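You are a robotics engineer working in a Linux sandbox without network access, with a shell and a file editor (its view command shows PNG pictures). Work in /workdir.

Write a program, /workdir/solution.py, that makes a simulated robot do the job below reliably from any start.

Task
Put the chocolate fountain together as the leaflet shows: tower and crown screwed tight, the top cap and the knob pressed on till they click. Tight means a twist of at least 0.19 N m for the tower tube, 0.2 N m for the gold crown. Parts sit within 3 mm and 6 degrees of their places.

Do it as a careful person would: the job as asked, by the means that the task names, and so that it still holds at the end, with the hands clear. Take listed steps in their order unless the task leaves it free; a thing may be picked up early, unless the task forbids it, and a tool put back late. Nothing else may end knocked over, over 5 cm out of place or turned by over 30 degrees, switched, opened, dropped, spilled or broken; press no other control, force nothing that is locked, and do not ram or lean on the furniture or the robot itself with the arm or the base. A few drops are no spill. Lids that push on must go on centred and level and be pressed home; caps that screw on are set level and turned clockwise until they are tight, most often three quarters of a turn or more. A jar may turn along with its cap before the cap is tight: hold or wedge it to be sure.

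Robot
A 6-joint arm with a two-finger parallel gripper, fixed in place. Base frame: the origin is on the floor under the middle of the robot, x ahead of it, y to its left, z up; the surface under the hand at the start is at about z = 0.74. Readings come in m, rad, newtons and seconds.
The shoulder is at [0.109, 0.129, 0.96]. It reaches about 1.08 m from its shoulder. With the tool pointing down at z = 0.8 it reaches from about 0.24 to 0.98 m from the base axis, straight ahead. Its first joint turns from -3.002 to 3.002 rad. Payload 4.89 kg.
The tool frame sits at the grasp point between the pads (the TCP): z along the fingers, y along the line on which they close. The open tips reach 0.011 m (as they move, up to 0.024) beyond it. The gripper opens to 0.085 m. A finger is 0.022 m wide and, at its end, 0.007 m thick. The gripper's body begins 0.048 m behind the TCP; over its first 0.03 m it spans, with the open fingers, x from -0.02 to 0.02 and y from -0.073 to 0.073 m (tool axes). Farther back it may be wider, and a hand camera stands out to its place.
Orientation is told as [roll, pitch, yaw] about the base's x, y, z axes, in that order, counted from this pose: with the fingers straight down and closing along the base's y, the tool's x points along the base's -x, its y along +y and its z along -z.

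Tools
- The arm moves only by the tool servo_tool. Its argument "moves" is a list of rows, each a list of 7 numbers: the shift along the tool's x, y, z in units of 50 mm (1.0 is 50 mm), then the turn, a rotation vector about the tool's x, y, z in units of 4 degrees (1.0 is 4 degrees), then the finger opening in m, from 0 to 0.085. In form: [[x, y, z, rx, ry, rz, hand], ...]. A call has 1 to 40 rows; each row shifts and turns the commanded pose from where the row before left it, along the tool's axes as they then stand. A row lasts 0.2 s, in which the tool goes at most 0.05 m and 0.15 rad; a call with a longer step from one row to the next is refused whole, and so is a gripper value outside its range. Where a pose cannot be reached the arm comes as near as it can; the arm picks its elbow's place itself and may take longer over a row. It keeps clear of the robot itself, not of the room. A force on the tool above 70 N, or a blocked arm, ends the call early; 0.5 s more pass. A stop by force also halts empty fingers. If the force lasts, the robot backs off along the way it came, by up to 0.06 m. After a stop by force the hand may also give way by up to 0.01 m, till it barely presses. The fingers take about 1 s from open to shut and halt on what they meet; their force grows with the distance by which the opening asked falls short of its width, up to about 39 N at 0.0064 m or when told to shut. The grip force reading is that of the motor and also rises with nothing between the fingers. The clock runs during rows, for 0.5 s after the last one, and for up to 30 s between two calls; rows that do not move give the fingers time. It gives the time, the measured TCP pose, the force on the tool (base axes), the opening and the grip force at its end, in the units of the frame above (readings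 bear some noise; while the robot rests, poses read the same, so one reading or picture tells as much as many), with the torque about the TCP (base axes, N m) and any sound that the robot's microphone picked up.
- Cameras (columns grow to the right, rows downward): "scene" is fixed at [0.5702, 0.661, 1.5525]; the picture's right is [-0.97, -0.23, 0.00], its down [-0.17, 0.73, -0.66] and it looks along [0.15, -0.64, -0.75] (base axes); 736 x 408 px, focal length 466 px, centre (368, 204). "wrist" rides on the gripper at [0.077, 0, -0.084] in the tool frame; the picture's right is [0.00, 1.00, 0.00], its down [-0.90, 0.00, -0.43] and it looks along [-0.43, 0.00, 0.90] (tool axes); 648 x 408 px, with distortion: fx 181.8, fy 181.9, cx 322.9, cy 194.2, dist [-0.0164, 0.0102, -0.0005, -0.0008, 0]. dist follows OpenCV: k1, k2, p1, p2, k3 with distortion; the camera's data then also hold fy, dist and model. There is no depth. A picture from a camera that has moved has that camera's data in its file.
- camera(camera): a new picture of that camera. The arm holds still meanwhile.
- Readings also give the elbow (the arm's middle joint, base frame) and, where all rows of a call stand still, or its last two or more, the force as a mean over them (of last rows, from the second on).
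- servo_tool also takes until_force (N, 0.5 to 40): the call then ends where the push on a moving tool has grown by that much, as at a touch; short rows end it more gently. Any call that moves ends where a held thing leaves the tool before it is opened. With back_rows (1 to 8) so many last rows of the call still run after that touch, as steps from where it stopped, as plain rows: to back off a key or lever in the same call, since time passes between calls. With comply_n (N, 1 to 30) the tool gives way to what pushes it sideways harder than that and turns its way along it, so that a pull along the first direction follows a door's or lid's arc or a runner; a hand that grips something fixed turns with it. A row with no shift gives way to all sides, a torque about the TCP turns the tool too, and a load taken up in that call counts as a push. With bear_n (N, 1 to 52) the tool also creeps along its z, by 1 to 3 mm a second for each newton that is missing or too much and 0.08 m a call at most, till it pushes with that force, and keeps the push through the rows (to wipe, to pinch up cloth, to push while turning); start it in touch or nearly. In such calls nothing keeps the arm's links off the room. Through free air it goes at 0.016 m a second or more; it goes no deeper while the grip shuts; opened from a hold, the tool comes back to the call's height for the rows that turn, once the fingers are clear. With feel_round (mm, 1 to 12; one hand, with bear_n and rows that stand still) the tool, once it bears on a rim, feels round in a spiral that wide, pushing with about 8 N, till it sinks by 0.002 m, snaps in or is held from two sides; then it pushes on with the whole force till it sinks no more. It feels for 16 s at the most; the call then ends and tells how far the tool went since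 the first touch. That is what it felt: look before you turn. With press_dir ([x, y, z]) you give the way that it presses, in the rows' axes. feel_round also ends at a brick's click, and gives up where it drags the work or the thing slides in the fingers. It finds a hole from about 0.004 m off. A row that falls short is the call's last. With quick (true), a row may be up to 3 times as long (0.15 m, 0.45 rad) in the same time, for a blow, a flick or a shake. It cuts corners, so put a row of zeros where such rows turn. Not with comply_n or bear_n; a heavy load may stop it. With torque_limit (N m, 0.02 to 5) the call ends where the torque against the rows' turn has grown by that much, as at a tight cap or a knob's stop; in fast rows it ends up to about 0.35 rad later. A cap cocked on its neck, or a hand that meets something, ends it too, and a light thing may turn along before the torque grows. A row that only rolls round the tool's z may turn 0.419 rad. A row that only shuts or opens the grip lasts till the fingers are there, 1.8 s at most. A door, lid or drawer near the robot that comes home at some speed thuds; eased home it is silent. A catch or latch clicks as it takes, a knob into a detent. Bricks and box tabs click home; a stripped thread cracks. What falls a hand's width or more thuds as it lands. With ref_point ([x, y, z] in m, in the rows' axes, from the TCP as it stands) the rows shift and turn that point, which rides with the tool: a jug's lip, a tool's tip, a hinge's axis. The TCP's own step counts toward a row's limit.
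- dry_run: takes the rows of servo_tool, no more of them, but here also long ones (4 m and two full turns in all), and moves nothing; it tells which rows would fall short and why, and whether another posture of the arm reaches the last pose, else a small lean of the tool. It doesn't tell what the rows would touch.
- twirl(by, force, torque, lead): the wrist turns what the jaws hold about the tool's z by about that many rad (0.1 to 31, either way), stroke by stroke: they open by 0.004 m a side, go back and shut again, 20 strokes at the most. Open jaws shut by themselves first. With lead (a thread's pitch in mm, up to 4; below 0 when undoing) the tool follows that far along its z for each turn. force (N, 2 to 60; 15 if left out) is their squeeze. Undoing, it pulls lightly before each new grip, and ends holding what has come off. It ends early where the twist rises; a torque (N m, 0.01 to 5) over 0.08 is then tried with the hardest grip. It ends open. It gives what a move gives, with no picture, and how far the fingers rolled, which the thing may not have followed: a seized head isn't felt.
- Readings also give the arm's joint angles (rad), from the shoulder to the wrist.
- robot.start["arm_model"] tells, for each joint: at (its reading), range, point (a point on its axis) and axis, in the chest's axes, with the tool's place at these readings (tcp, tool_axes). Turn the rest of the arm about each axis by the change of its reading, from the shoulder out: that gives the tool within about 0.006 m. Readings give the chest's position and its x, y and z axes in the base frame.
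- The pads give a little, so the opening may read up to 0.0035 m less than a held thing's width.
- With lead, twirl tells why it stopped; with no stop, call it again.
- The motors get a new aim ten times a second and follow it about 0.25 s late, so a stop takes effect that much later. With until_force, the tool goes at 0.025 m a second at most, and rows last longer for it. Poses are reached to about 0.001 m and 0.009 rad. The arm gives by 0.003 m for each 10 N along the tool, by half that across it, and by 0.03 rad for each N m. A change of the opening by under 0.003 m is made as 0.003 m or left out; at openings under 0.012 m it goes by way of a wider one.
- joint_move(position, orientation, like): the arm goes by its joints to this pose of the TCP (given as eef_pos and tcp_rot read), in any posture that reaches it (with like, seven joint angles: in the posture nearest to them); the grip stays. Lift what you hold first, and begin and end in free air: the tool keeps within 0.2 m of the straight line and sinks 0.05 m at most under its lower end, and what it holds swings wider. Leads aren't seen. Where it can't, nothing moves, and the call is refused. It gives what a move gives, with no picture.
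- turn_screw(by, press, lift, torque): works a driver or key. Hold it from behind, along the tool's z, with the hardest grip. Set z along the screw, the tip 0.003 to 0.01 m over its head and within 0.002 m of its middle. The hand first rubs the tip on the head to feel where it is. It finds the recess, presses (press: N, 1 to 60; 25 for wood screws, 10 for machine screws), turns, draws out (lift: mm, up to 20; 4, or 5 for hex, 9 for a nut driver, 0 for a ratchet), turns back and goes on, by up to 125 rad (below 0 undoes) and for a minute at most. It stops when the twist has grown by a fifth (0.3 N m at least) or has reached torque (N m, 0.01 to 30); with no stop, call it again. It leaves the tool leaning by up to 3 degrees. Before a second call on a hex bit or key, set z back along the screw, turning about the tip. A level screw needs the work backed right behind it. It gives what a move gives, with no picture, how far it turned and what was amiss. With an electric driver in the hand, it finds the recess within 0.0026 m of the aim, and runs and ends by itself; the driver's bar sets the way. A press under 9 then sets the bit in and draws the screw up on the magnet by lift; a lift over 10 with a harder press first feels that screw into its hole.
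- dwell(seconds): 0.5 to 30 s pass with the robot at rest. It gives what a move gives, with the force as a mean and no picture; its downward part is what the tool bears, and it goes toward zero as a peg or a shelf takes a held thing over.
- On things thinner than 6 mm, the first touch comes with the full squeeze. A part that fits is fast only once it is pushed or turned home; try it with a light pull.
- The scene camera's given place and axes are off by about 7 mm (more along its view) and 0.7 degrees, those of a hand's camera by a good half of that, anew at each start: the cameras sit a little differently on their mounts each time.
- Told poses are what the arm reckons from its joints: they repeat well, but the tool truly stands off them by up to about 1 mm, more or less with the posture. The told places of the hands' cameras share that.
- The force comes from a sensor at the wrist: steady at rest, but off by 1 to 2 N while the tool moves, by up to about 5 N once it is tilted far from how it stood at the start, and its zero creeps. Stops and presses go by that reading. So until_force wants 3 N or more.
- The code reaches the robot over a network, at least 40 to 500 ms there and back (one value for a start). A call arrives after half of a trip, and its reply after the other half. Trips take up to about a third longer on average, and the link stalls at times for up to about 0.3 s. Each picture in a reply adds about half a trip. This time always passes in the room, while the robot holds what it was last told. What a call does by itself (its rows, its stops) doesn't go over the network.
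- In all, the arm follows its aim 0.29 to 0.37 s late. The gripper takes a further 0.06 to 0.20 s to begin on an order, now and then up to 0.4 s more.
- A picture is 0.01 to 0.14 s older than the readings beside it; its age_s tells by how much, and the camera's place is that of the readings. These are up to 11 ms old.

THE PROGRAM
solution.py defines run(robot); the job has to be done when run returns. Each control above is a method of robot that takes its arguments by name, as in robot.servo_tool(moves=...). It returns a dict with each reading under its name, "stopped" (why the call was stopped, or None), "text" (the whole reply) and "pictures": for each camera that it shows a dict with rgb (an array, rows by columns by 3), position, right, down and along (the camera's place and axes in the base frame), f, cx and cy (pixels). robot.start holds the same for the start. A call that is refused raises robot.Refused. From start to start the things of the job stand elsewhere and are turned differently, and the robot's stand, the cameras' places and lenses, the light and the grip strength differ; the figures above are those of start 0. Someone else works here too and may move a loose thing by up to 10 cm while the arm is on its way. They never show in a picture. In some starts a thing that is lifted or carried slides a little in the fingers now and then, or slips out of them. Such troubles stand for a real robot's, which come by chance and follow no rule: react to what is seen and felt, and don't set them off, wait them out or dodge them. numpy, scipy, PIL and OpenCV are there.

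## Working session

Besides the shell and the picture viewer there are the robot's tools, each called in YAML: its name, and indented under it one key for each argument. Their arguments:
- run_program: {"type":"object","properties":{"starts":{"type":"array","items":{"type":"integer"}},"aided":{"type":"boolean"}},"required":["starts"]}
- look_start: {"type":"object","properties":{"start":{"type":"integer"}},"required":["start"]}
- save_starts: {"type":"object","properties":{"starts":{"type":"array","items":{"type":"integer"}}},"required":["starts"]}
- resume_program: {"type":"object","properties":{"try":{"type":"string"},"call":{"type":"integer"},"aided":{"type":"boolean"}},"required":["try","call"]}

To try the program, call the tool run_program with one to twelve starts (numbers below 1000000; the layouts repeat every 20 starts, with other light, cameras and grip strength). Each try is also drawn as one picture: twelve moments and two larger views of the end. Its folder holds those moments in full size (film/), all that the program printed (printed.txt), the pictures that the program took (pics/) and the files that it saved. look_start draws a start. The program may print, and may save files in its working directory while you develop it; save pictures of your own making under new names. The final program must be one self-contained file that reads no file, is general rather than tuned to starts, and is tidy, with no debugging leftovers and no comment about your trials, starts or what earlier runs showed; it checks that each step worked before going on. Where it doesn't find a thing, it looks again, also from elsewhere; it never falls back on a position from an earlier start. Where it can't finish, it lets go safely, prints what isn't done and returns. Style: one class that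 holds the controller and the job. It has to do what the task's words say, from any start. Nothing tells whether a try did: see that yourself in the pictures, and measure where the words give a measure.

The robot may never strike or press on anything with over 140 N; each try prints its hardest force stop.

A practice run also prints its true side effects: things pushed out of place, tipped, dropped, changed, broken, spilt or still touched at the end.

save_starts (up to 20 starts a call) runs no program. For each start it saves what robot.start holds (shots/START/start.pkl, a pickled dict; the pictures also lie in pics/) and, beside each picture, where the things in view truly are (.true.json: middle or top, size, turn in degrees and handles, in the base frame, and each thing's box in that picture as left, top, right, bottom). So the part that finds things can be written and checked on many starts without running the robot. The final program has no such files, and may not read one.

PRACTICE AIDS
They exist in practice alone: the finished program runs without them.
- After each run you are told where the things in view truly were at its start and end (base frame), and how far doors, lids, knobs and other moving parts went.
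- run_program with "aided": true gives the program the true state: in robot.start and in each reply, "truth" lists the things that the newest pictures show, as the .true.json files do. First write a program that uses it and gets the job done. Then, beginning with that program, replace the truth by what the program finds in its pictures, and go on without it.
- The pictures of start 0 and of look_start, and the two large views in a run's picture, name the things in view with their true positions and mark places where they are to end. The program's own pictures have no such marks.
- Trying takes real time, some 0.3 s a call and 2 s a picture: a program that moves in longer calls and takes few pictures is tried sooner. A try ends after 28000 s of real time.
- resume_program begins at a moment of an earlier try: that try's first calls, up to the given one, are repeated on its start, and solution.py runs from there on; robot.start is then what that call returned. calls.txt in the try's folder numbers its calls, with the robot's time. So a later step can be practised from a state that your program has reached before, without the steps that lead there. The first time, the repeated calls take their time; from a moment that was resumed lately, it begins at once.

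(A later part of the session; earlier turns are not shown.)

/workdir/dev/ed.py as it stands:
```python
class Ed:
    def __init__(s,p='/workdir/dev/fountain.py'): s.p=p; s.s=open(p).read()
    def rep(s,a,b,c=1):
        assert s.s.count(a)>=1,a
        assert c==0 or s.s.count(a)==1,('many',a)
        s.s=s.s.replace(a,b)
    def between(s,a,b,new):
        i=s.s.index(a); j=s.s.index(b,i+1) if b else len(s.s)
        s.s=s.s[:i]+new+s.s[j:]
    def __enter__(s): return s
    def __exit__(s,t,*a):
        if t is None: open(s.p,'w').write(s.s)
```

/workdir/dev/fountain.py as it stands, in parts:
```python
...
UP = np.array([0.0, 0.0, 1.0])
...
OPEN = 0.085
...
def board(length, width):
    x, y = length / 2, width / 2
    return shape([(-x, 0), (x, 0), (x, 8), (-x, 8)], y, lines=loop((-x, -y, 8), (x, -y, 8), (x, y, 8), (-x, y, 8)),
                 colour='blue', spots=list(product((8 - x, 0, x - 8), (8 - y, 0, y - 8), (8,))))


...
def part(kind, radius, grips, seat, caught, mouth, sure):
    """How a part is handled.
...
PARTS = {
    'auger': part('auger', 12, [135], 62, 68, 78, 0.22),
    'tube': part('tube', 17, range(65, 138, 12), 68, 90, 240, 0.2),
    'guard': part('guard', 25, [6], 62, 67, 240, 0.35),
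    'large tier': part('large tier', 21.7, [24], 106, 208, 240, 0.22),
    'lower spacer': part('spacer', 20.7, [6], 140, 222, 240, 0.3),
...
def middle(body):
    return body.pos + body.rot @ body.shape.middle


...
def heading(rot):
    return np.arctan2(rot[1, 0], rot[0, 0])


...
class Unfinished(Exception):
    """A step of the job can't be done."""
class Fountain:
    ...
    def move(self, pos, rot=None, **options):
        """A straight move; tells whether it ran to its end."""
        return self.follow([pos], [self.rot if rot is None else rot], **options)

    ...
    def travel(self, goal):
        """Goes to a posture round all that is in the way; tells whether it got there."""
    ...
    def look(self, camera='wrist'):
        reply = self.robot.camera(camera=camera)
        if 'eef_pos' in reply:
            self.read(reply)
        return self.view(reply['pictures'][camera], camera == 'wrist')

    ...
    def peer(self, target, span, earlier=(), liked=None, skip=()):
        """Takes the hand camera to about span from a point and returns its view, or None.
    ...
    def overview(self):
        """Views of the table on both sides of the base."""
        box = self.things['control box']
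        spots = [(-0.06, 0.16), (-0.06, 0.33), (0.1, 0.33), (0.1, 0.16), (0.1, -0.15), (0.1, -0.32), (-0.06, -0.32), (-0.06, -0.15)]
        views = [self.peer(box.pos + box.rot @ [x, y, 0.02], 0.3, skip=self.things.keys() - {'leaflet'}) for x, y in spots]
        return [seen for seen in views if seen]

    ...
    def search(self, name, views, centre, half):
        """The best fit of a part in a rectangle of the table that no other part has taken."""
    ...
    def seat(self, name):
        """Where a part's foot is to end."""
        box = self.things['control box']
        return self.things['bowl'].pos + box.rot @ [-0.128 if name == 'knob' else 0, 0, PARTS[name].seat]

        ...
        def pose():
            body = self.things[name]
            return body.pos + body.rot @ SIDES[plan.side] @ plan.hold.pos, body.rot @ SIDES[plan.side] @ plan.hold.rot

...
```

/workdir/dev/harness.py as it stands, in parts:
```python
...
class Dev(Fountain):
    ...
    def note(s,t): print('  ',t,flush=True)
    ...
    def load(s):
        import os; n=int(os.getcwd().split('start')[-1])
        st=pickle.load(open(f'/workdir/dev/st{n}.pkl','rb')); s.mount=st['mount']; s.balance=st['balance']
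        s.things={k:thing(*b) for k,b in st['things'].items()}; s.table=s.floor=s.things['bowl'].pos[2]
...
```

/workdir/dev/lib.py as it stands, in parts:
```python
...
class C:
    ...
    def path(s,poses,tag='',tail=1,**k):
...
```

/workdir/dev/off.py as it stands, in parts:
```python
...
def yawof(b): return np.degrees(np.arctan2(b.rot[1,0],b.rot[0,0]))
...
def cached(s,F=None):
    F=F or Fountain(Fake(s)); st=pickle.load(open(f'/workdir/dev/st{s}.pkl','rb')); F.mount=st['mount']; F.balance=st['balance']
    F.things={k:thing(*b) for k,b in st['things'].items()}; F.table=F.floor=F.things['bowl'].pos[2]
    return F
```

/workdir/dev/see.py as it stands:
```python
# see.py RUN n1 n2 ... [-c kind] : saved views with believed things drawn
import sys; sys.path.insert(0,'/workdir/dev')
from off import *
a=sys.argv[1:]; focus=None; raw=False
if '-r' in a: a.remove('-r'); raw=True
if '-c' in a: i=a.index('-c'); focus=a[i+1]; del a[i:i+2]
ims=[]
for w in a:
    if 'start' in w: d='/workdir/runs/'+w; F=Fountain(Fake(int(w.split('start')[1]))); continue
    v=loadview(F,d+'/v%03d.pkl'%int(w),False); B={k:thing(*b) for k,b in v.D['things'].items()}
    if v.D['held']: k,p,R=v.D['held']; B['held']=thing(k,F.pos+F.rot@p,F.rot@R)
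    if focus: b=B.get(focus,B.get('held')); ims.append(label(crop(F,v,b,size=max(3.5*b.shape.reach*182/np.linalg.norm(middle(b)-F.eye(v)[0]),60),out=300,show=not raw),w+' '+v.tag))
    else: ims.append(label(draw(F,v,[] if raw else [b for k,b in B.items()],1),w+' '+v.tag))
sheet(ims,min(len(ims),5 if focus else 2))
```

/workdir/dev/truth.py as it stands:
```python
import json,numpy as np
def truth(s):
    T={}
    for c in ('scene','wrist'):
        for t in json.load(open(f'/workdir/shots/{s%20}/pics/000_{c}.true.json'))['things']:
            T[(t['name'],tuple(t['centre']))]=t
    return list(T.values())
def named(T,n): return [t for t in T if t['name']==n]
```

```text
   lifted err [-0.7 -0.4  0.8] tilt 22.9/24 z 0.807
   picked lean -7 w 0.016 # 212
   kept 0.46 err [ 0.4 -0.5  0.3] tilt 1.0/2 z 1.016 slid 0.46 err [ 0.5 -0.3  1. ] tilt 0.4/2 z 1.016
   held v77 0.46 before err [ 0.5 -0.1  0.2] tilt 0.2/2 z 1.016 after err [ 0.4 -0.5  0.3] tilt 1.0/2 z 1.016
   cap short -0.3 poke [0. 0.]
   lowered True err [-0.5 -0.6  0.3] tilt 0.1/1 z 0.999
   > #218 t 511.2 p [0.4958, -0.6339, 1.0232] F [0.0, -0.8, 1.0] T [0.15, -0.01, 0.03] w 0.0157 q6 0.72 ['heard: snap', "stopped in row 8: the force on the tool changed by as much as was asked; the commanded pose now lies on the row's line, as far along as the tool got"]
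   end err [-0.5 -0.4  0.9] tilt 0.0/0 z 0.997 t 516.4 # 221
knob v82 located 0.86 err [-1.  -0.1  0.7] tilt 0.3/0 z 0.757
   lifted err [-0.1 -0.6  0. ] tilt 0.6/0 z 0.808
   picked lean 7 w 0.0269 # 229
   kept 0.59 err [-0.5  0.4  0.6] tilt 0.7/1 z 0.809 slid 0.46 err [-8.9  2.8 -9.6] tilt 17.7/1 z 0.809
   held v85 0.59 before err [-0.1  0.3 -0.4] tilt 0.3/1 z 0.809 after err [-0.5  0.4  0.6] tilt 0.7/1 z 0.809
   knob short -1.3 poke [0. 0.]
   lowered True err [-0.5  0.3  0.8] tilt 0.5/0 z 0.781
   > #234 t 546.9 p [0.4033, -0.5457, 0.801] F [-1.3, -0.8, -0.9] T [0.02, 0.0, 0.03] w 0.0269 q6 2.16 ['heard: snap', "stopped in row 7: the force on the tool changed by as much as was asked; the commanded pose now lies on the row's line, as far along as the tool got"]
   end err [-0.1  1.   0.6] tilt 0.0/0 z 0.780 t 551.9 # 237

start 6: the program ran to its end; ended at 571 s after 347 calls; force stops 0; side effects: none; picture: runs/019_start6/film.png
truly, at the start (base frame, m): fountain base middle [0.77, -0.1, 0.789], turned -90.0 degrees; auger middle [0.85, 0.061, 0.837], turned -90.0 degrees; pierced guard ring middle [0.778, 0.061, 0.761], turned -90.0 degrees; large fountain tier middle [0.865, 0.193, 0.765], turned 45.0 degrees; black spacer middle [0.922, 0.036, 0.756], turned -95.0 degrees; middle fountain tier middle [0.807, -0.424, 0.765], turned -92.0 degrees; black spacer middle [0.9, -0.246, 0.756], turned -117.0 degrees; small fountain tier middle [0.703, 0.18, 0.765], turned 37.0 degrees; tower tube middle [0.687, -0.269, 0.767], turned -113.0 degrees; gold crown middle [0.785, -0.248, 0.761], turned 86.0 degrees; white top cap middle [0.718, -0.338, 0.761], turned -91.0 degrees; red knob middle [0.687, -0.412, 0.757], turned -64.0 degrees
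truly, at the end (base frame, m): fountain base middle [0.77, -0.101, 0.789], turned -89.0 degrees; large fountain tier middle [0.8, -0.101, 0.863], turned 20.0 degrees; middle fountain tier middle [0.8, -0.1, 0.905], turned -72.0 degrees; small fountain tier middle [0.8, -0.101, 0.947], turned 13.0 degrees; gold crown middle [0.8, -0.1, 0.977], turned -87.0 degrees; white top cap middle [0.8, -0.1, 0.997], turned -70.0 degrees; red knob middle [0.675, -0.094, 0.785], turned -33.0 degrees; blue peg board middle [0.778, -0.334, 0.752], turned -91.0 degrees; blue tier board middle [0.79, 0.136, 0.751], turned -90.0 degrees; fountain leaflet middle [1.079, -0.093, 0.873], turned -89.0 degrees
5] tilt 0.0/0 z 0.933 t 344.6 # 150
small tier v58 located 0.68 err [-0.1 -0.5 -0.4] tilt 0.5/0 z 0.765
   lifted err [-0.4 -0.4  0.2] tilt 0.8/0 z 0.815
   picked lean 0 w 0.0425 # 160
   kept 0.58 err [ 0.5 -0.8  0.8] tilt 0.7/1 z 1.011 slid 0.57 err [ 0.6 -0.8  1. ] tilt 0.6/1 z 1.011
   held v61 0.58 before err [ 0.2 -0.9 -0.2] tilt 0.3/1 z 1.011 after err [ 0.5 -0.8  0.8] tilt 0.7/1 z 1.011
   small tier short 0.8 poke [0. 0.]
   lowered True err [ 0.2 -0.1  0.1] tilt 0.0/1 z 0.948
   end err [-0.1  0.5  1.1] tilt 0.0/0 z 0.947 t 380.5 # 168
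crown v66 located 0.84 err [-0.3 -0.6  0.1] tilt 1.3/0 z 0.761
   lifted err [ 0.3 -0.3  1.4] tilt 1.4/0 z 0.810
   picked lean 0 w 0.0508 # 178
   kept 0.50 err [0.1 0.3 0.2] tilt 0.7/2 z 1.007 slid 0.50 err [-0.1  0.6  0.6] tilt 1.1/2 z 1.007
   held v69 0.50 before err [ 0.4 -0.1  1. ] tilt 0.3/2 z 1.007 after err [0.1 0.3 0.2] tilt 0.7/2 z 1.007
   crown short -0.9 poke [0. 0.]
   lowered True err [-0.5 -0.2  0.3] tilt 0.3/0 z 0.982
   stroke 0 z 1.0016 w 0.0515
   stroke 1 z 1.0004 w 0.0515
   stroke 2 z 0.9989 w 0.0499
   screwed True
   end err [-0.1 -0.5  0.3] tilt 0.0/0 z 0.977 t 491.5 # 218
cap v74 located 0.64 err [ 0.1 -0.6 -0.4] tilt 0.6/0 z 0.761
   lifted err [ 0.2 -0.2 -0.6] tilt 0.9/0 z 0.811
   picked lean 0 w 0.0161 # 228
   kept 0.33 err [ 0.4 -0.2 -0.1] tilt 0.2/1 z 1.018 slid 0.23 err [ -0.5  -6.1 -15.8] tilt 8.9/1 z 1.018
   held v77 0.33 before err [ 0.4 -0.3 -0.1] tilt 0.1/1 z 1.018 after err [ 0.4 -0.2 -0.1] tilt 0.2/1 z 1.018
   cap short -1.5 poke [0. 0.]
   lowered True err [ 0.3 -0.7 -0.5] tilt 0.3/1 z 0.998
   > #232 t 520.1 p [0.7994, -0.1011, 1.0207] F [-0.3, 0.5, 0.2] T [-0.11, -0.07, 0.03] w 0.0161 q6 1.41 ['heard: snap', "stopped in row 8: the force on the tool changed by as much as was asked; the commanded pose now lies on the row's line, as far along as the tool got"]
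   end err [-0.1 -0.5 -0.6] tilt 0.0/0 z 0.997 t 525.1 # 235
knob v82 located 0.86 err [-0.  -0.2  0.6] tilt 0.6/0 z 0.757
   lifted err [0.7 0.2 0.1] tilt 0.6/0 z 0.808
   picked lean 7 w 0.0264 # 245
   kept 0.58 err [ 0.4 -0.1  1. ] tilt 0.3/0 z 0.809 slid 0.57 err [ 0.4 -0.1  1. ] tilt 0.7/0 z 0.809
   held v85 0.58 before err [0.7 0.  0.3] tilt 0.3/0 z 0.809 after err [ 0.4 -0.1  1. ] tilt 0.3/0 z 0.809
   knob short 7.9 poke [0. 0.]
   knob short 7.9 poke [0. 0.]
   lowered True err [0.3 0.3 1.5] tilt 0.5/1 z 0.789
   end err [-3.1 -2.8  2. ] tilt 0.0/38 z 0.785 t 570.3 # 259

start 7: the program ran to its end; ended at 38 s after 30 calls; force stops 0; side effects: none; picture: runs/019_start7/film.png
truly, at the start (base frame, m): fountain base middle [0.403, -0.615, 0.789], turned -135.0 degrees; auger middle [0.591, -0.544, 0.837], turned -130.0 degrees; pierced guard ring middle [0.536, -0.498, 0.761], turned -130.0 degrees; large fountain tier middle [0.681, -0.433, 0.765], turned 38.0 degrees; black spacer middle [0.429, -0.446, 0.756], turned -140.0 degrees; middle fountain tier middle [0.263, -0.851, 0.765], turned -135.0 degrees; black spacer middle [0.242, -0.642, 0.756], turned 140.0 degrees; small fountain tier middle [0.501, -0.357, 0.764], turned -12.0 degrees; tower tube middle [0.403, -0.761, 0.76], turned 40.0 degrees; gold crown middle [0.293, -0.737, 0.761], turned -135.0 degrees; white top cap middle [0.225, -0.759, 0.761], turned -12.0 degrees; red knob middle [0.141, -0.787, 0.757], turned 70.0 degrees
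truly, at the end (base frame, m): fountain base middle [0.403, -0.615, 0.789], turned -135.0 degrees; auger middle [0.424, -0.637, 0.891], turned -134.0 degrees; large fountain tier middle [0.681, -0.433, 0.765], turned 38.0 degrees; black spacer middle [0.429, -0.446, 0.756], turned -140.0 degrees; middle fountain tier middle [0.263, -0.851, 0.765], turned -135.0 degrees; black spacer middle [0.242, -0.642, 0.756], turned 140.0 degrees; small fountain tier middle [0.501, -0.357, 0.764], turned -12.0 degrees; tower tube middle [0.403, -0.761, 0.76], turned 40.0 degrees; gold crown middle [0.293, -0.737, 0.761], turned -135.0 degrees; white top cap middle [0.225, -0.759, 0.761], turned -12.0 degrees; red knob middle [0.141, -0.787, 0.757], turned 70.0 degrees; fountain leaflet middle [0.594, -0.858, 0.873], turned -131.0 degrees; blue peg board middle [0.258, -0.789, 0.752], turned -135.0 degrees; blue tier board middle [0.593, -0.448, 0.751], turned -130.0 degrees
auger v2 located 0.47 err [-0.  -0.1 -0.2] tilt 0.3/0 z 0.837
   lifted err [0.1 0.4 0.6] tilt 0.5/0 z 0.887
   picked lean 0 w 0.0232 # 10
   kept 0.41 err [-0.6  0.2  0.9] tilt 0.3/0 z 0.920 slid 0.35 err [ 0.7 -0.3  0.5] tilt 1.3/0 z 0.920
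   held v5 0.41 before err [ 0.  -0.5  1.3] tilt 0.2/0 z 0.920 after err [-0.6  0.2  0.9] tilt 0.3/0 z 0.920
   auger short 0.1 poke [0. 0.]
   lowered True err [-0.5  0.5  0.4] tilt 0.4/0 z 0.891
   end err [0.6 1.  0.4] tilt 0.0/0 z 0.891 t 31.8 # 18
tube v10 located 0.50 err [-0.3  0.5  0.6] tilt 92.1/92 z 0.760
UNFINISHED the tube is out of reach

start 8: the program ran to its end; ended at 529 s after 337 calls; force stops 0; side effects: none; picture: runs/019_start8/film.png
truly, at the start (base frame, m): fountain base middle [0.489, -0.509, 0.789], turned -135.0 degrees; auger middle [0.691, -0.439, 0.837], turned -140.0 degrees; pierced guard ring middle [0.645, -0.384, 0.761], turned -140.0 degrees; large fountain tier middle [0.797, -0.342, 0.765], turned 43.0 degrees; black spacer middle [0.595, -0.333, 0.759], turned 89.0 degrees; middle fountain tier middle [0.301, -0.803, 0.762], turned -46.0 degrees; black spacer middle [0.353, -0.587, 0.759], turned -135.0 degrees; small fountain tier middle [0.681, -0.217, 0.765], turned -22.0 degrees; tower tube middle [0.528, -0.739, 0.759], turned -53.0 degrees; gold crown middle [0.401, -0.635, 0.761], turned -135.0 degrees; white top cap middle [0.298, -0.652, 0.761], turned 176.0 degrees; red knob middle [0.374, -0.73, 0.757], turned -54.0 degrees; blue tier board middle [0.711, -0.345, 0.751], turned -140.0 degrees
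truly, at the end (base frame, m): fountain base middle [0.489, -0.509, 0.789], turned -135.0 degrees; large fountain tier middle [0.51, -0.53, 0.863], turned 12.0 degrees; middle fountain tier middle [0.511, -0.53, 0.905], turned -24.0 degrees; small fountain tier middle [0.51, -0.53, 0.947], turned -52.0 degrees; gold crown middle [0.51, -0.53, 0.977], turned 45.0 degrees; white top cap middle [0.51, -0.53, 0.997], turned -162.0 degrees; red knob middle [0.553, -0.625, 0.751], turned -134.0 degrees; blue peg board middle [0.366, -0.687, 0.752], turned -135.0 degrees; blue tier board middle [0.711, -0.345, 0.751], turned -140.0 degrees; fountain leaflet middle [0.689, -0.748, 0.873], turned -135.0 degrees
.3  1. ] tilt 0.4/1 z 1.004
   upper spacer short 0.5 poke [0. 0.]
   lowered True err [-0.8  0.5  0.6] tilt 0.3/1 z 0.933
   end err [-0.1  0.6  0.6] tilt 0.0/0 z 0.933 t 337.1 # 156
small tier v60 located 0.76 err [-0.3 -0.2 -0.5] tilt 0.3/0 z 0.765
   lifted err [-0.1 -0.5 -0.9] tilt 0.4/0 z 0.815
   picked lean 0 w 0.0437 # 166
   kept 0.68 err [ 0.2 -0.6 -0. ] tilt 0.4/1 z 1.011 slid 0.71 err [ 0.3 -0.4  0.3] tilt 1.1/1 z 1.011
   held v63 0.68 before err [ 0.2 -0.7 -0.4] tilt 0.2/1 z 1.011 after err [ 0.2 -0.6 -0. ] tilt 0.4/1 z 1.011
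   small tier short 0.1 poke [0. 0.]
   lowered True err [0.6 0.4 0.2] tilt 0.2/0 z 0.947
   end err [-0.1  0.6  0.2] tilt 0.0/0 z 0.947 t 369.4 # 173
crown v68 located 0.84 err [0.3 0.3 0.3] tilt 0.7/0 z 0.761
   lifted err [ 0.4 -0.6  0.1] tilt 0.8/0 z 0.811
   picked lean 7 w 0.0512 # 181
   kept 0.66 err [ 0.5 -0.1  0. ] tilt 0.3/1 z 1.007 slid 0.66 err [ 0.5 -0.1  0. ] tilt 0.4/1 z 1.007
   held v71 0.66 before err [ 0.5 -0.2  0. ] tilt 0.2/1 z 1.007 after err [ 0.5 -0.1  0. ] tilt 0.3/1 z 1.007
   crown short -0.4 poke [0. 0.]
   lowered True err [-0.3  0.6  0.6] tilt 0.2/0 z 0.982
   stroke 0 z 1.0020 w 0.0512
   stroke 1 z 1.0011 w 0.0515
   stroke 2 z 1.0001 w 0.0507
   screwed True
   end err [-0.1  0.6  0. ] tilt 0.0/0 z 0.977 t 477.1 # 225
cap v76 located 0.62 err [ 0.2 -0.2 -0. ] tilt 0.5/0 z 0.761
   lifted err [ 0.4 -0.5 -0.5] tilt 0.2/0 z 0.811
   picked lean 0 w 0.0157 # 232
   kept 0.44 err [-0.1 -0.  -0. ] tilt 0.7/0 z 1.018 slid 0.46 err [-0.1  0.7  1.6] tilt 2.4/0 z 1.018
   held v79 0.44 before err [-0.   0.2  0. ] tilt 0.2/0 z 1.018 after err [-0.1 -0.  -0. ] tilt 0.7/0 z 1.018
   cap short -0.7 poke [0. 0.]
   lowered True err [ 0.2 -0.1 -0.9] tilt 0.2/1 z 0.999
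   > #238 t 503.5 p [0.51, -0.5298, 1.0213] F [-0.1, -0.4, 1.2] T [0.08, -0.02, 0.03] w 0.0157 q6 0.51 ['heard: snap', "stopped in row 7: the force on the tool changed by as much as was asked; the commanded pose now lies on the row's line, as far along as the tool got"]
   end err [-0.1  0.6 -0. ] tilt 0.0/0 z 0.997 t 508.1 # 241
knob v84 located 0.86 err [-0.6  0.2  1. ] tilt 0.3/0 z 0.757
   lifted err [0.  0.1 1. ] tilt 0.2/0 z 0.807
   picked lean 7 w 0.0269 # 249
   > #250 t 528.9 p [0.4065, -0.4385, 0.9167] F [-0.1, -0.4, 0.3] T [0.07, -0.02, 0.04] w 0.0 q6 2.24 ['heard: thud', 'stopped in row 12: the held thing left the tool; the commanded pose is now the measured one']
UNFINISHED no way for the knob

start 9: the program ran to its end; ended at 174 s after 143 calls; force stops 0; side effects: fo tower is still touched; picture: runs/019_start9/film.png
truly, at the start (base frame, m): fountain base middle [0.448, -0.511, 0.789], turned -134.0 degrees; auger middle [0.609, -0.452, 0.837], turned -135.0 degrees; pierced guard ring middle [0.59, -0.333, 0.761], turned 160.0 degrees; large fountain tier middle [0.76, -0.302, 0.763], turned -53.0 degrees; black spacer middle [0.537, -0.261, 0.758], turned -159.0 degrees; middle fountain tier middle [0.298, -0.745, 0.765], turned -135.0 degrees; black spacer middle [0.146, -0.659, 0.756], turned -147.0 degrees; small fountain tier middle [0.646, -0.205, 0.763], turned -1.0 degrees; tower tube middle [0.407, -0.704, 0.767], turned -123.0 degrees; gold crown middle [0.328, -0.631, 0.761], turned -135.0 degrees; white top cap middle [0.23, -0.663, 0.761], turned 60.0 degrees; red knob middle [0.173, -0.715, 0.755], turned 89.0 degrees; blue peg board middle [0.293, -0.683, 0.752], turned -135.0 degrees
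truly, at the end (base frame, m): fountain base middle [0.448, -0.511, 0.789], turned -134.0 degrees; auger middle [0.469, -0.531, 0.891], turned -134.0 degrees; pierced guard ring middle [0.59, -0.333, 0.761], turned 160.0 degrees; large fountain tier middle [0.76, -0.302, 0.763], turned -53.0 degrees; black spacer middle [0.537, -0.261, 0.758], turned -159.0 degrees; middle fountain tier middle [0.298, -0.745, 0.765], turned -135.0 degrees; black spacer middle [0.146, -0.659, 0.756], turned -147.0 degrees; small fountain tier middle [0.646, -0.205, 0.763], turned -1.0 degrees; tower tube middle [0.407, -0.703, 0.817], turned -117.0 degrees; gold crown middle [0.328, -0.631, 0.761], turned -135.0 degrees; white top cap middle [0.23, -0.663, 0.761], turned 60.0 degrees; red knob middle [0.173, -0.715, 0.755], turned 89.0 degrees; blue peg board middle [0.293, -0.683, 0.752], turned -135.0 degrees; fountain leaflet middle [0.609, -0.752, 0.873], turned -142.0 degrees; blue tier board middle [0.619, -0.356, 0.751], turned -135.0 degrees
auger v2 located 0.57 err [-1.  -0.  -0.2] tilt 0.1/0 z 0.837
   lifted err [ 0.2 -1.   0.6] tilt 0.5/0 z 0.886
   picked lean 0 w 0.0232 # 10
   kept 0.53 err [-0.2 -0.3  0.5] tilt 1.0/1 z 0.921 slid 0.57 err [ 0.4  3.  -7.1] tilt 0.2/1 z 0.921
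   held v5 0.53 before err [-0.1 -0.7  0.3] tilt 0.4/1 z 0.921 after err [-0.2 -0.3  0.5] tilt 1.0/1 z 0.921
   auger short 12.8 poke [0. 0.]
   auger short 12.6 poke [1.6 0. ]
   auger short 12.6 poke [0.8 1.4]
   auger short 12.6 poke [-0.8  1.4]
   auger short 12.6 poke [-1.6  0. ]
   auger short 12.6 poke [-0.8 -1.4]
   auger short 12.6 poke [ 0.8 -1.4]
   auger short 12.5 poke [3.2 0. ]
   auger short 12.2 poke [2.8 1.6]
   auger short 12.1 poke [1.6 2.8]
   auger short 12.1 poke [0.  3.2]
   auger short 12.1 poke [-1.6  2.8]
   auger short 11.9 poke [-2.8  1.6]
   auger short 11.9 poke [-3.2  0. ]
   auger short 11.9 poke [-2.8 -1.6]
   auger short 12.0 poke [-1.6 -2.8]
   auger short 11.7 poke [-0.  -3.2]
   auger short 11.7 poke [ 1.6 -2.8]
   auger short 11.5 poke [ 2.8 -1.6]
   auger short 12.0 poke [4.8 0. ]
   auger short 15.2 poke [4.4 1.8]
   auger short 15.6 poke [3.4 3.4]
   auger short 15.6 poke [1.8 4.4]
   auger short 15.8 poke [0.  4.8]
   auger short 15.5 poke [-1.8  4.4]
   auger short 15.6 poke [-3.4  3.4]
   auger short 15.6 poke [-4.4  1.8]
   auger short 15.5 poke [-4.8  0. ]
   auger short 15.4 poke [-4.4 -1.8]
   auger short 15.5 poke [-3.4 -3.4]
   auger short 11.4 poke [-1.8 -4.4]
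   auger short 11.1 poke [-0.  -4.8]
   auger short 11.2 poke [ 1.8 -4.4]
   auger short 11.2 poke [ 3.4 -3.4]
   auger short 11.2 poke [ 4.4 -1.8]
   lowered False err [ 0.4 -1.3 -0.9] tilt 0.4/2 z 0.903
   end err [ 0.  -0.3 11.1] tilt 0.0/0 z 0.891 t 149.7 # 120
tube v10 located 0.50 err [-0.4  0.6 -0.9] tilt 91.6/92 z 0.767
   lifted err [ 0.1 -0.1 -1.1] tilt 91.8/92 z 0.817
   picked lean -82 w 0.0333 # 130
UNFINISHED no way for the tube
```

```bash
cd /workdir && cat > /tmp/t18.py <<'E'
import sys; sys.path.insert(0,'/workdir/dev')
from off import *
for d in sorted(glob.glob('/workdir/runs/01[789]_start*')):
    s=int(d.split('start')[1]); out=''
    base=named(truth(s),'fountain base')[0]['yaw']; a0=named(truth(s),'auger')[0]['yaw']; 
    F=cached(s); out='%s base %d auger0 %d board(fit) %.1f box(fit) %.1f |'%(d[-11:],base,a0,yawof(F.things['tier board'])-90,yawof(F.things['control box'])-90)
    for f in sorted(glob.glob(d+'/v00[0-7].pkl')):
        D=pickle.load(open(f,'rb')); T=[t for t in D['truth'] or [] if t['name']=='auger']
        if D['held'] and D['held'][0]=='auger' and T:
            R=D['rot']@D['held'][2]; out+=' %s true %d belief %.0f z %.3f;'%(D['tag'][:6],T[0]['yaw'],np.degrees(heading(R))-90,T[0]['centre'][2])
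    print(out)
E
python3 /tmp/t18.py; grep -h -i "short" runs/019_start*/printed.txt | awk '{k=$1; if($2=="tier"||$2=="spacer")k=$1"_"$2; n[k]++} END{for(k in n)print k,n[k]}'; grep -v "auger short" runs/019_start[1-8]/printed.txt | grep -E "poke \[[^0]|poke \[0\.[0-9]|short [3-9]|short [0-9][0-9]|NOT|False|>" | grep -v snap | cut -c1-230
```

```text
/017_start0 base -90 auger0 -86 board(fit) -86.4 box(fit) -90.4 | held true -87 belief -90 z 0.921;
017_start12 base -92 auger0 -85 board(fit) -85.4 box(fit) -91.8 | held true -90 belief -92 z 0.921;
/018_start0 base -90 auger0 -86 board(fit) -86.4 box(fit) -90.4 | held true -99 belief -91 z 0.922;
018_start12 base -92 auger0 -85 board(fit) -85.4 box(fit) -91.8 | held true -91 belief -92 z 0.920;
/019_start0 base -90 auger0 -86 board(fit) -86.4 box(fit) -90.4 | grippe true -86 belief -80 z 0.837; lifted true -86 belief -80 z 0.887; held true -97 belief -90 z 0.922; lowere true -96 belief -90 z 0.907;
/019_start1 base -131 auger0 -139 board(fit) -139.4 box(fit) -130.7 | grippe true -139 belief -138 z 0.837; lifted true -139 belief -138 z 0.887; held true -132 belief -131 z 0.921; lowere true -132 belief -131 z 0.891;
/019_start2 base -87 auger0 -77 board(fit) -77.0 box(fit) -87.0 | grippe true -77 belief -82 z 0.837; lifted true -77 belief -82 z 0.886; held true -82 belief -87 z 0.922; lowere true -82 belief -87 z 0.891;
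/019_start3 base -95 auger0 -83 board(fit) -83.4 box(fit) -94.4 | grippe true -83 belief -76 z 0.837; lifted true -83 belief -76 z 0.887; held true -108 belief -94 z 0.921; lowere true -109 belief -95 z 0.903;
/019_start4 base -133 auger0 -132 board(fit) -132.1 box(fit) -134.2 | grippe true -132 belief -145 z 0.837; lifted true -132 belief -145 z 0.887; held true -122 belief -134 z 0.923; lowere true -122 belief -134 z 0.903;
/019_start5 base -135 auger0 -137 board(fit) -136.9 box(fit) -135.5 | grippe true -137 belief -140 z 0.837; lifted true -137 belief -140 z 0.887; held true -133 belief -136 z 0.922; lowere true -133 belief -136 z 0.891;
/019_start6 base -90 auger0 -90 board(fit) -90.0 box(fit) -91.7 | grippe true -90 belief -88 z 0.837; lifted true -90 belief -88 z 0.887; held true -93 belief -91 z 0.921; lowere true -93 belief -91 z 0.891;
/019_start7 base -135 auger0 -130 board(fit) -129.9 box(fit) -135.7 | grippe true -130 belief -131 z 0.837; lifted true -130 belief -131 z 0.887; held true -134 belief -136 z 0.920; lowere true -134 belief -136 z 0.891;
/019_start8 base -135 auger0 -140 board(fit) -140.0 box(fit) -135.4 | grippe true -140 belief -140 z 0.837; lifted true -140 belief -140 z 0.887; held true -136 belief -135 z 0.921; lowere true -136 belief -135 z 0.891;
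/019_start9 base -134 auger0 -135 board(fit) -134.9 box(fit) -134.2 | grippe true -135 belief -121 z 0.837; lifted true -135 belief -121 z 0.886; held true -149 belief -134 z 0.921; lowere true -143 belief -134 z 0.903;
crown 7
guard 8
cap 7
middle_tier 7
small_tier 7
lower_spacer 8
auger 130
large_tier 7
upper_spacer 7
tube 7
knob 7
runs/019_start3/printed.txt:   > #275 t 547.5 p [0.6569, -0.4386, 0.8332] F [-0.1, 0.1, -0.2] T [0.0, -0.01, -0.01] w 0.0 q6 2.59 ['stopped in row 4: the held thing left the tool; the commanded pose is now the measured one']
runs/019_start4/printed.txt:   lowered False err [ 0.7 -0.7 -2.1] tilt 0.1/2 z 0.903
runs/019_start5/printed.txt:   guard short 11.7 poke [0. 0.]
runs/019_start5/printed.txt:   guard short -0.6 poke [1.6 0. ]
runs/019_start6/printed.txt:   lower spacer short 46.4 poke [0. 0.]
runs/019_start6/printed.txt:   knob short 7.9 poke [0. 0.]
runs/019_start6/printed.txt:   knob short 7.9 poke [0. 0.]
runs/019_start8/printed.txt:   > #250 t 528.9 p [0.4065, -0.4385, 0.9167] F [-0.1, -0.4, 0.3] T [0.07, -0.02, 0.04] w 0.0 q6 2.24 ['heard: thud', 'stopped in row 12: the held thing left the tool; the commanded pose is now the meas
```

```bash
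cd /workdir && cat > /tmp/t19.py <<'E'
import re,sys,glob,numpy as np
for f in sorted(sum((glob.glob('/workdir/runs/%s_start*/printed.txt'%p) for p in sys.argv[1:]),[])):
    name=''
    for l in open(f):
        if 'located' in l: name=l.split(' v')[0]; loc=l
        if 'picked' in l: lean=l.split()[2]
        m=re.search(r'(located [\d.]+|lifted|before|lowered \w+|end) err \[(.*?)\] tilt ([\d.]+)/(\d+)',l)
        if m:
            e=np.array(m[2].split(),float); dt=abs(float(m[3])-int(m[4]))
            if np.linalg.norm(e)>2.6 or dt>3: print(f.split('/')[3],name,m[0][:70], '|',l.strip()[:0])
E
python3 /tmp/t19.py 019; grep -h -E "tube|stroke" runs/019_start[2468]/printed.txt | head -60 | cut -c1-150; grep -h "picked" runs/019_start*/printed.txt | awk '{print $3}' | sort -n | uniq -c | tr '\n' ' '
```

```text
019_start0 auger end err [-101.5  205.   123. ] tilt 0.0/67 | 
019_start3 auger lowered True err [ 0.9 -0.5 -6.4] tilt 0.5/1 | 
019_start3 auger end err [0.4 0.2 5.6] tilt 0.0/0 | 
019_start3 cap lifted err [-0.5  0.6 47.9] tilt 1.0/0 | 
019_start3 cap before err [ 94.8 232.3 255.3] tilt 0.2/0 | 
019_start3 cap lowered True err [ 94.5 232.  233.3] tilt 0.1/0 | 
019_start3 cap end err [ 94.4 232.2 217.9] tilt 0.0/0 | 
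019_start4 auger located 0.45 err [-0.2 -0.5 -2.9] tilt 0.2/0 | 
019_start4 auger end err [-0.4 -0.1  9.9] tilt 0.0/0 | 
019_start4 tube lifted err [0.7 0.7 2.7] tilt 85.7/83 | 
019_start4 tube before err [ 1.5  2.3 -0.2] tilt 0.3/2 | 
019_start6 tube located 0.43 err [ 0.8  2.5 -0.1] tilt 89.7/92 | 
019_start6 tube lifted err [0.2 3.  1.3] tilt 90.2/92 | 
019_start6 knob end err [-3.1 -2.8  2. ] tilt 0.0/38 | 
019_start9 auger end err [ 0.  -0.3 11.1] tilt 0.0/0 | 
tube v10 located 0.42 err [ 0.5 -1.   0.3] tilt 94.7/95 z 0.765
   tube short 0.2 poke [0. 0.]
   stroke 0 z 0.9702 w 0.0337
   stroke 1 z 0.9672 w 0.0337
   stroke 2 z 0.9652 w 0.0340
   stroke 0 z 1.0027 w 0.0512
   stroke 1 z 1.0008 w 0.0508
   stroke 2 z 0.9966 w 0.0515
tube v10 located 0.45 err [-0.6 -0.4 -1.8] tilt 85.4/86 z 0.763
   tube short -0.3 poke [0. 0.]
   stroke 0 z 0.9691 w 0.0328
   stroke 1 z 0.9671 w 0.0338
   stroke 2 z 0.9646 w 0.0338
   stroke 0 z 1.0013 w 0.0511
   stroke 1 z 1.0002 w 0.0515
   stroke 2 z 0.9992 w 0.0508
tube v10 located 0.43 err [ 0.8  2.5 -0.1] tilt 89.7/92 z 0.767
   tube short -2.3 poke [0. 0.]
   stroke 0 z 0.9666 w 0.0332
   stroke 1 z 0.9628 w 0.0335
   stroke 2 z 0.9605 w 0.0341
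   stroke 0 z 1.0016 w 0.0515
   stroke 1 z 1.0004 w 0.0515
   stroke 2 z 0.9989 w 0.0499
tube v10 located 0.52 err [ 0.1  0.  -0.7] tilt 91.5/92 z 0.759
   tube short 0.5 poke [0. 0.]
   stroke 0 z 0.9699 w 0.0333
   stroke 1 z 0.9673 w 0.0339
   stroke 2 z 0.9640 w 0.0339
   stroke 0 z 1.0020 w 0.0512
   stroke 1 z 1.0011 w 0.0515
   stroke 2 z 1.0001 w 0.0507
      1 -98       1 -82       7 -45       2 -30       1 -22       1 -15       6 -7      33 0      10 7       1 15       2 22      12 30       1 38       3 52 
```

```bash
cd /workdir && python3 dev/see.py 019_start7 9 10 019_start9 12 13 && cp /tmp/v/a.png /tmp/v/b.png; python3 - <<'E'
import cv2,glob
ims=[cv2.imread(sorted(glob.glob(f'/workdir/runs/019_start{s}/film/*'))[-1]) for s in (0,8)]
print(sorted(glob.glob(f'/workdir/runs/019_start0/film/*')), [i.shape for i in ims])
E
```

```text
['/workdir/runs/019_start0/film/00_0s.png', '/workdir/runs/019_start0/film/01_12s.png', '/workdir/runs/019_start0/film/02_24s.png', '/workdir/runs/019_start0/film/03_35s.png', '/workdir/runs/019_start0/film/04_47s.png', '/workdir/runs/019_start0/film/05_59s.png', '/workdir/runs/019_start0/film/06_71s.png', '/workdir/runs/019_start0/film/07_83s.png', '/workdir/runs/019_start0/film/08_95s.png', '/workdir/runs/019_start0/film/09_107s.png', '/workdir/runs/019_start0/film/10_119s.png', '/workdir/runs/019_start0/film/11_128s.png'] [(400, 640, 3), (400, 640, 3)]Traceback (most recent call last):
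  File "/workdir/dev/see.py", line 10, in <module>
    v=loadview(F,d+'/v%03d.pkl'%int(w),False); B={k:thing(*b) for k,b in v.D['things'].items()}
  File "/workdir/dev/off.py", line 32, in loadview
    D=pickle.load(open(f,'rb')); F.pos,F.rot,F.width=D['pos'],D['rot'],D['width']
                  ~~~~^^^^^^^^
FileNotFoundError: [Errno 2] No such file or directory: '/workdir/runs/019_start7/v010.pkl'
```

```bash
cd /workdir && cat > /tmp/e2.py <<'E'
from ed import Ed
with Ed() as e:
    e.rep("'knob': part('knob', 13.8, [5], 33, 50, 46, 0.25),","'knob': part('knob', 13.8, [5], 33, 37, 46, 0.25),")
    e.rep("""        self.things[name] = body
        pos, rot = pose()
""","""        if name == 'auger':
            body.rot = self.things['tier board'].rot.copy()
        self.things[name] = body
        pos, rot = pose()
""")
    e.rep("""        if not self.travel(plan.above):
            raise Unfinished(f'no way for the {name}')
""","""        if not self.travel(plan.above):
            if self.width < 0.003:
                self.held = None
                self.note('DROPPED ' + name)
                self.opening = OPEN
                self.tag = 'dropped ' + name
                self.look('scene')
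                self.overview()
                self.note(str([t for t in self.truth]))
                raise Unfinished('dropped')
            self.move(self.pos + 0.1 * UP)
            if not self.travel(plan.above):
                raise Unfinished(f'no way for the {name}')
""")
    e.rep("""        self.peer(middle(self.things[name]), 0.18, skip=PARTS)
""","""        seen = self.peer(middle(self.things[name]), 0.18, skip=PARTS)
        if name == 'cap':
            self.tag = 'box'
            seen = self.peer(self.seat('knob'), 0.15, skip=['control box'])
            self.peer(self.seat('knob'), 0.15, [seen], skip=['control box'])
""")
E
PYTHONPATH=dev python3 /tmp/e2.py; sed -i "s/print('\\\\n'\*30)/print('.'*1500)/" solution.py; cat solution.py
```

```text
import sys; sys.path.insert(0,'/workdir/dev')
from harness import *
def run(robot):
    F=Dev(robot); F.load()
    try:
        for name in PARTS:
            F.mount_part(name)
            print('   end',F.err(F.things[name]),'t',F.reply['time_s'],'#',F.calls-1)
            if F.miss(F.things[name])>12 and name not in ('cap','knob'): print('BAD'); break
    except Unfinished as e: print('UNFINISHED',e)
    print('.'*1500)
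```

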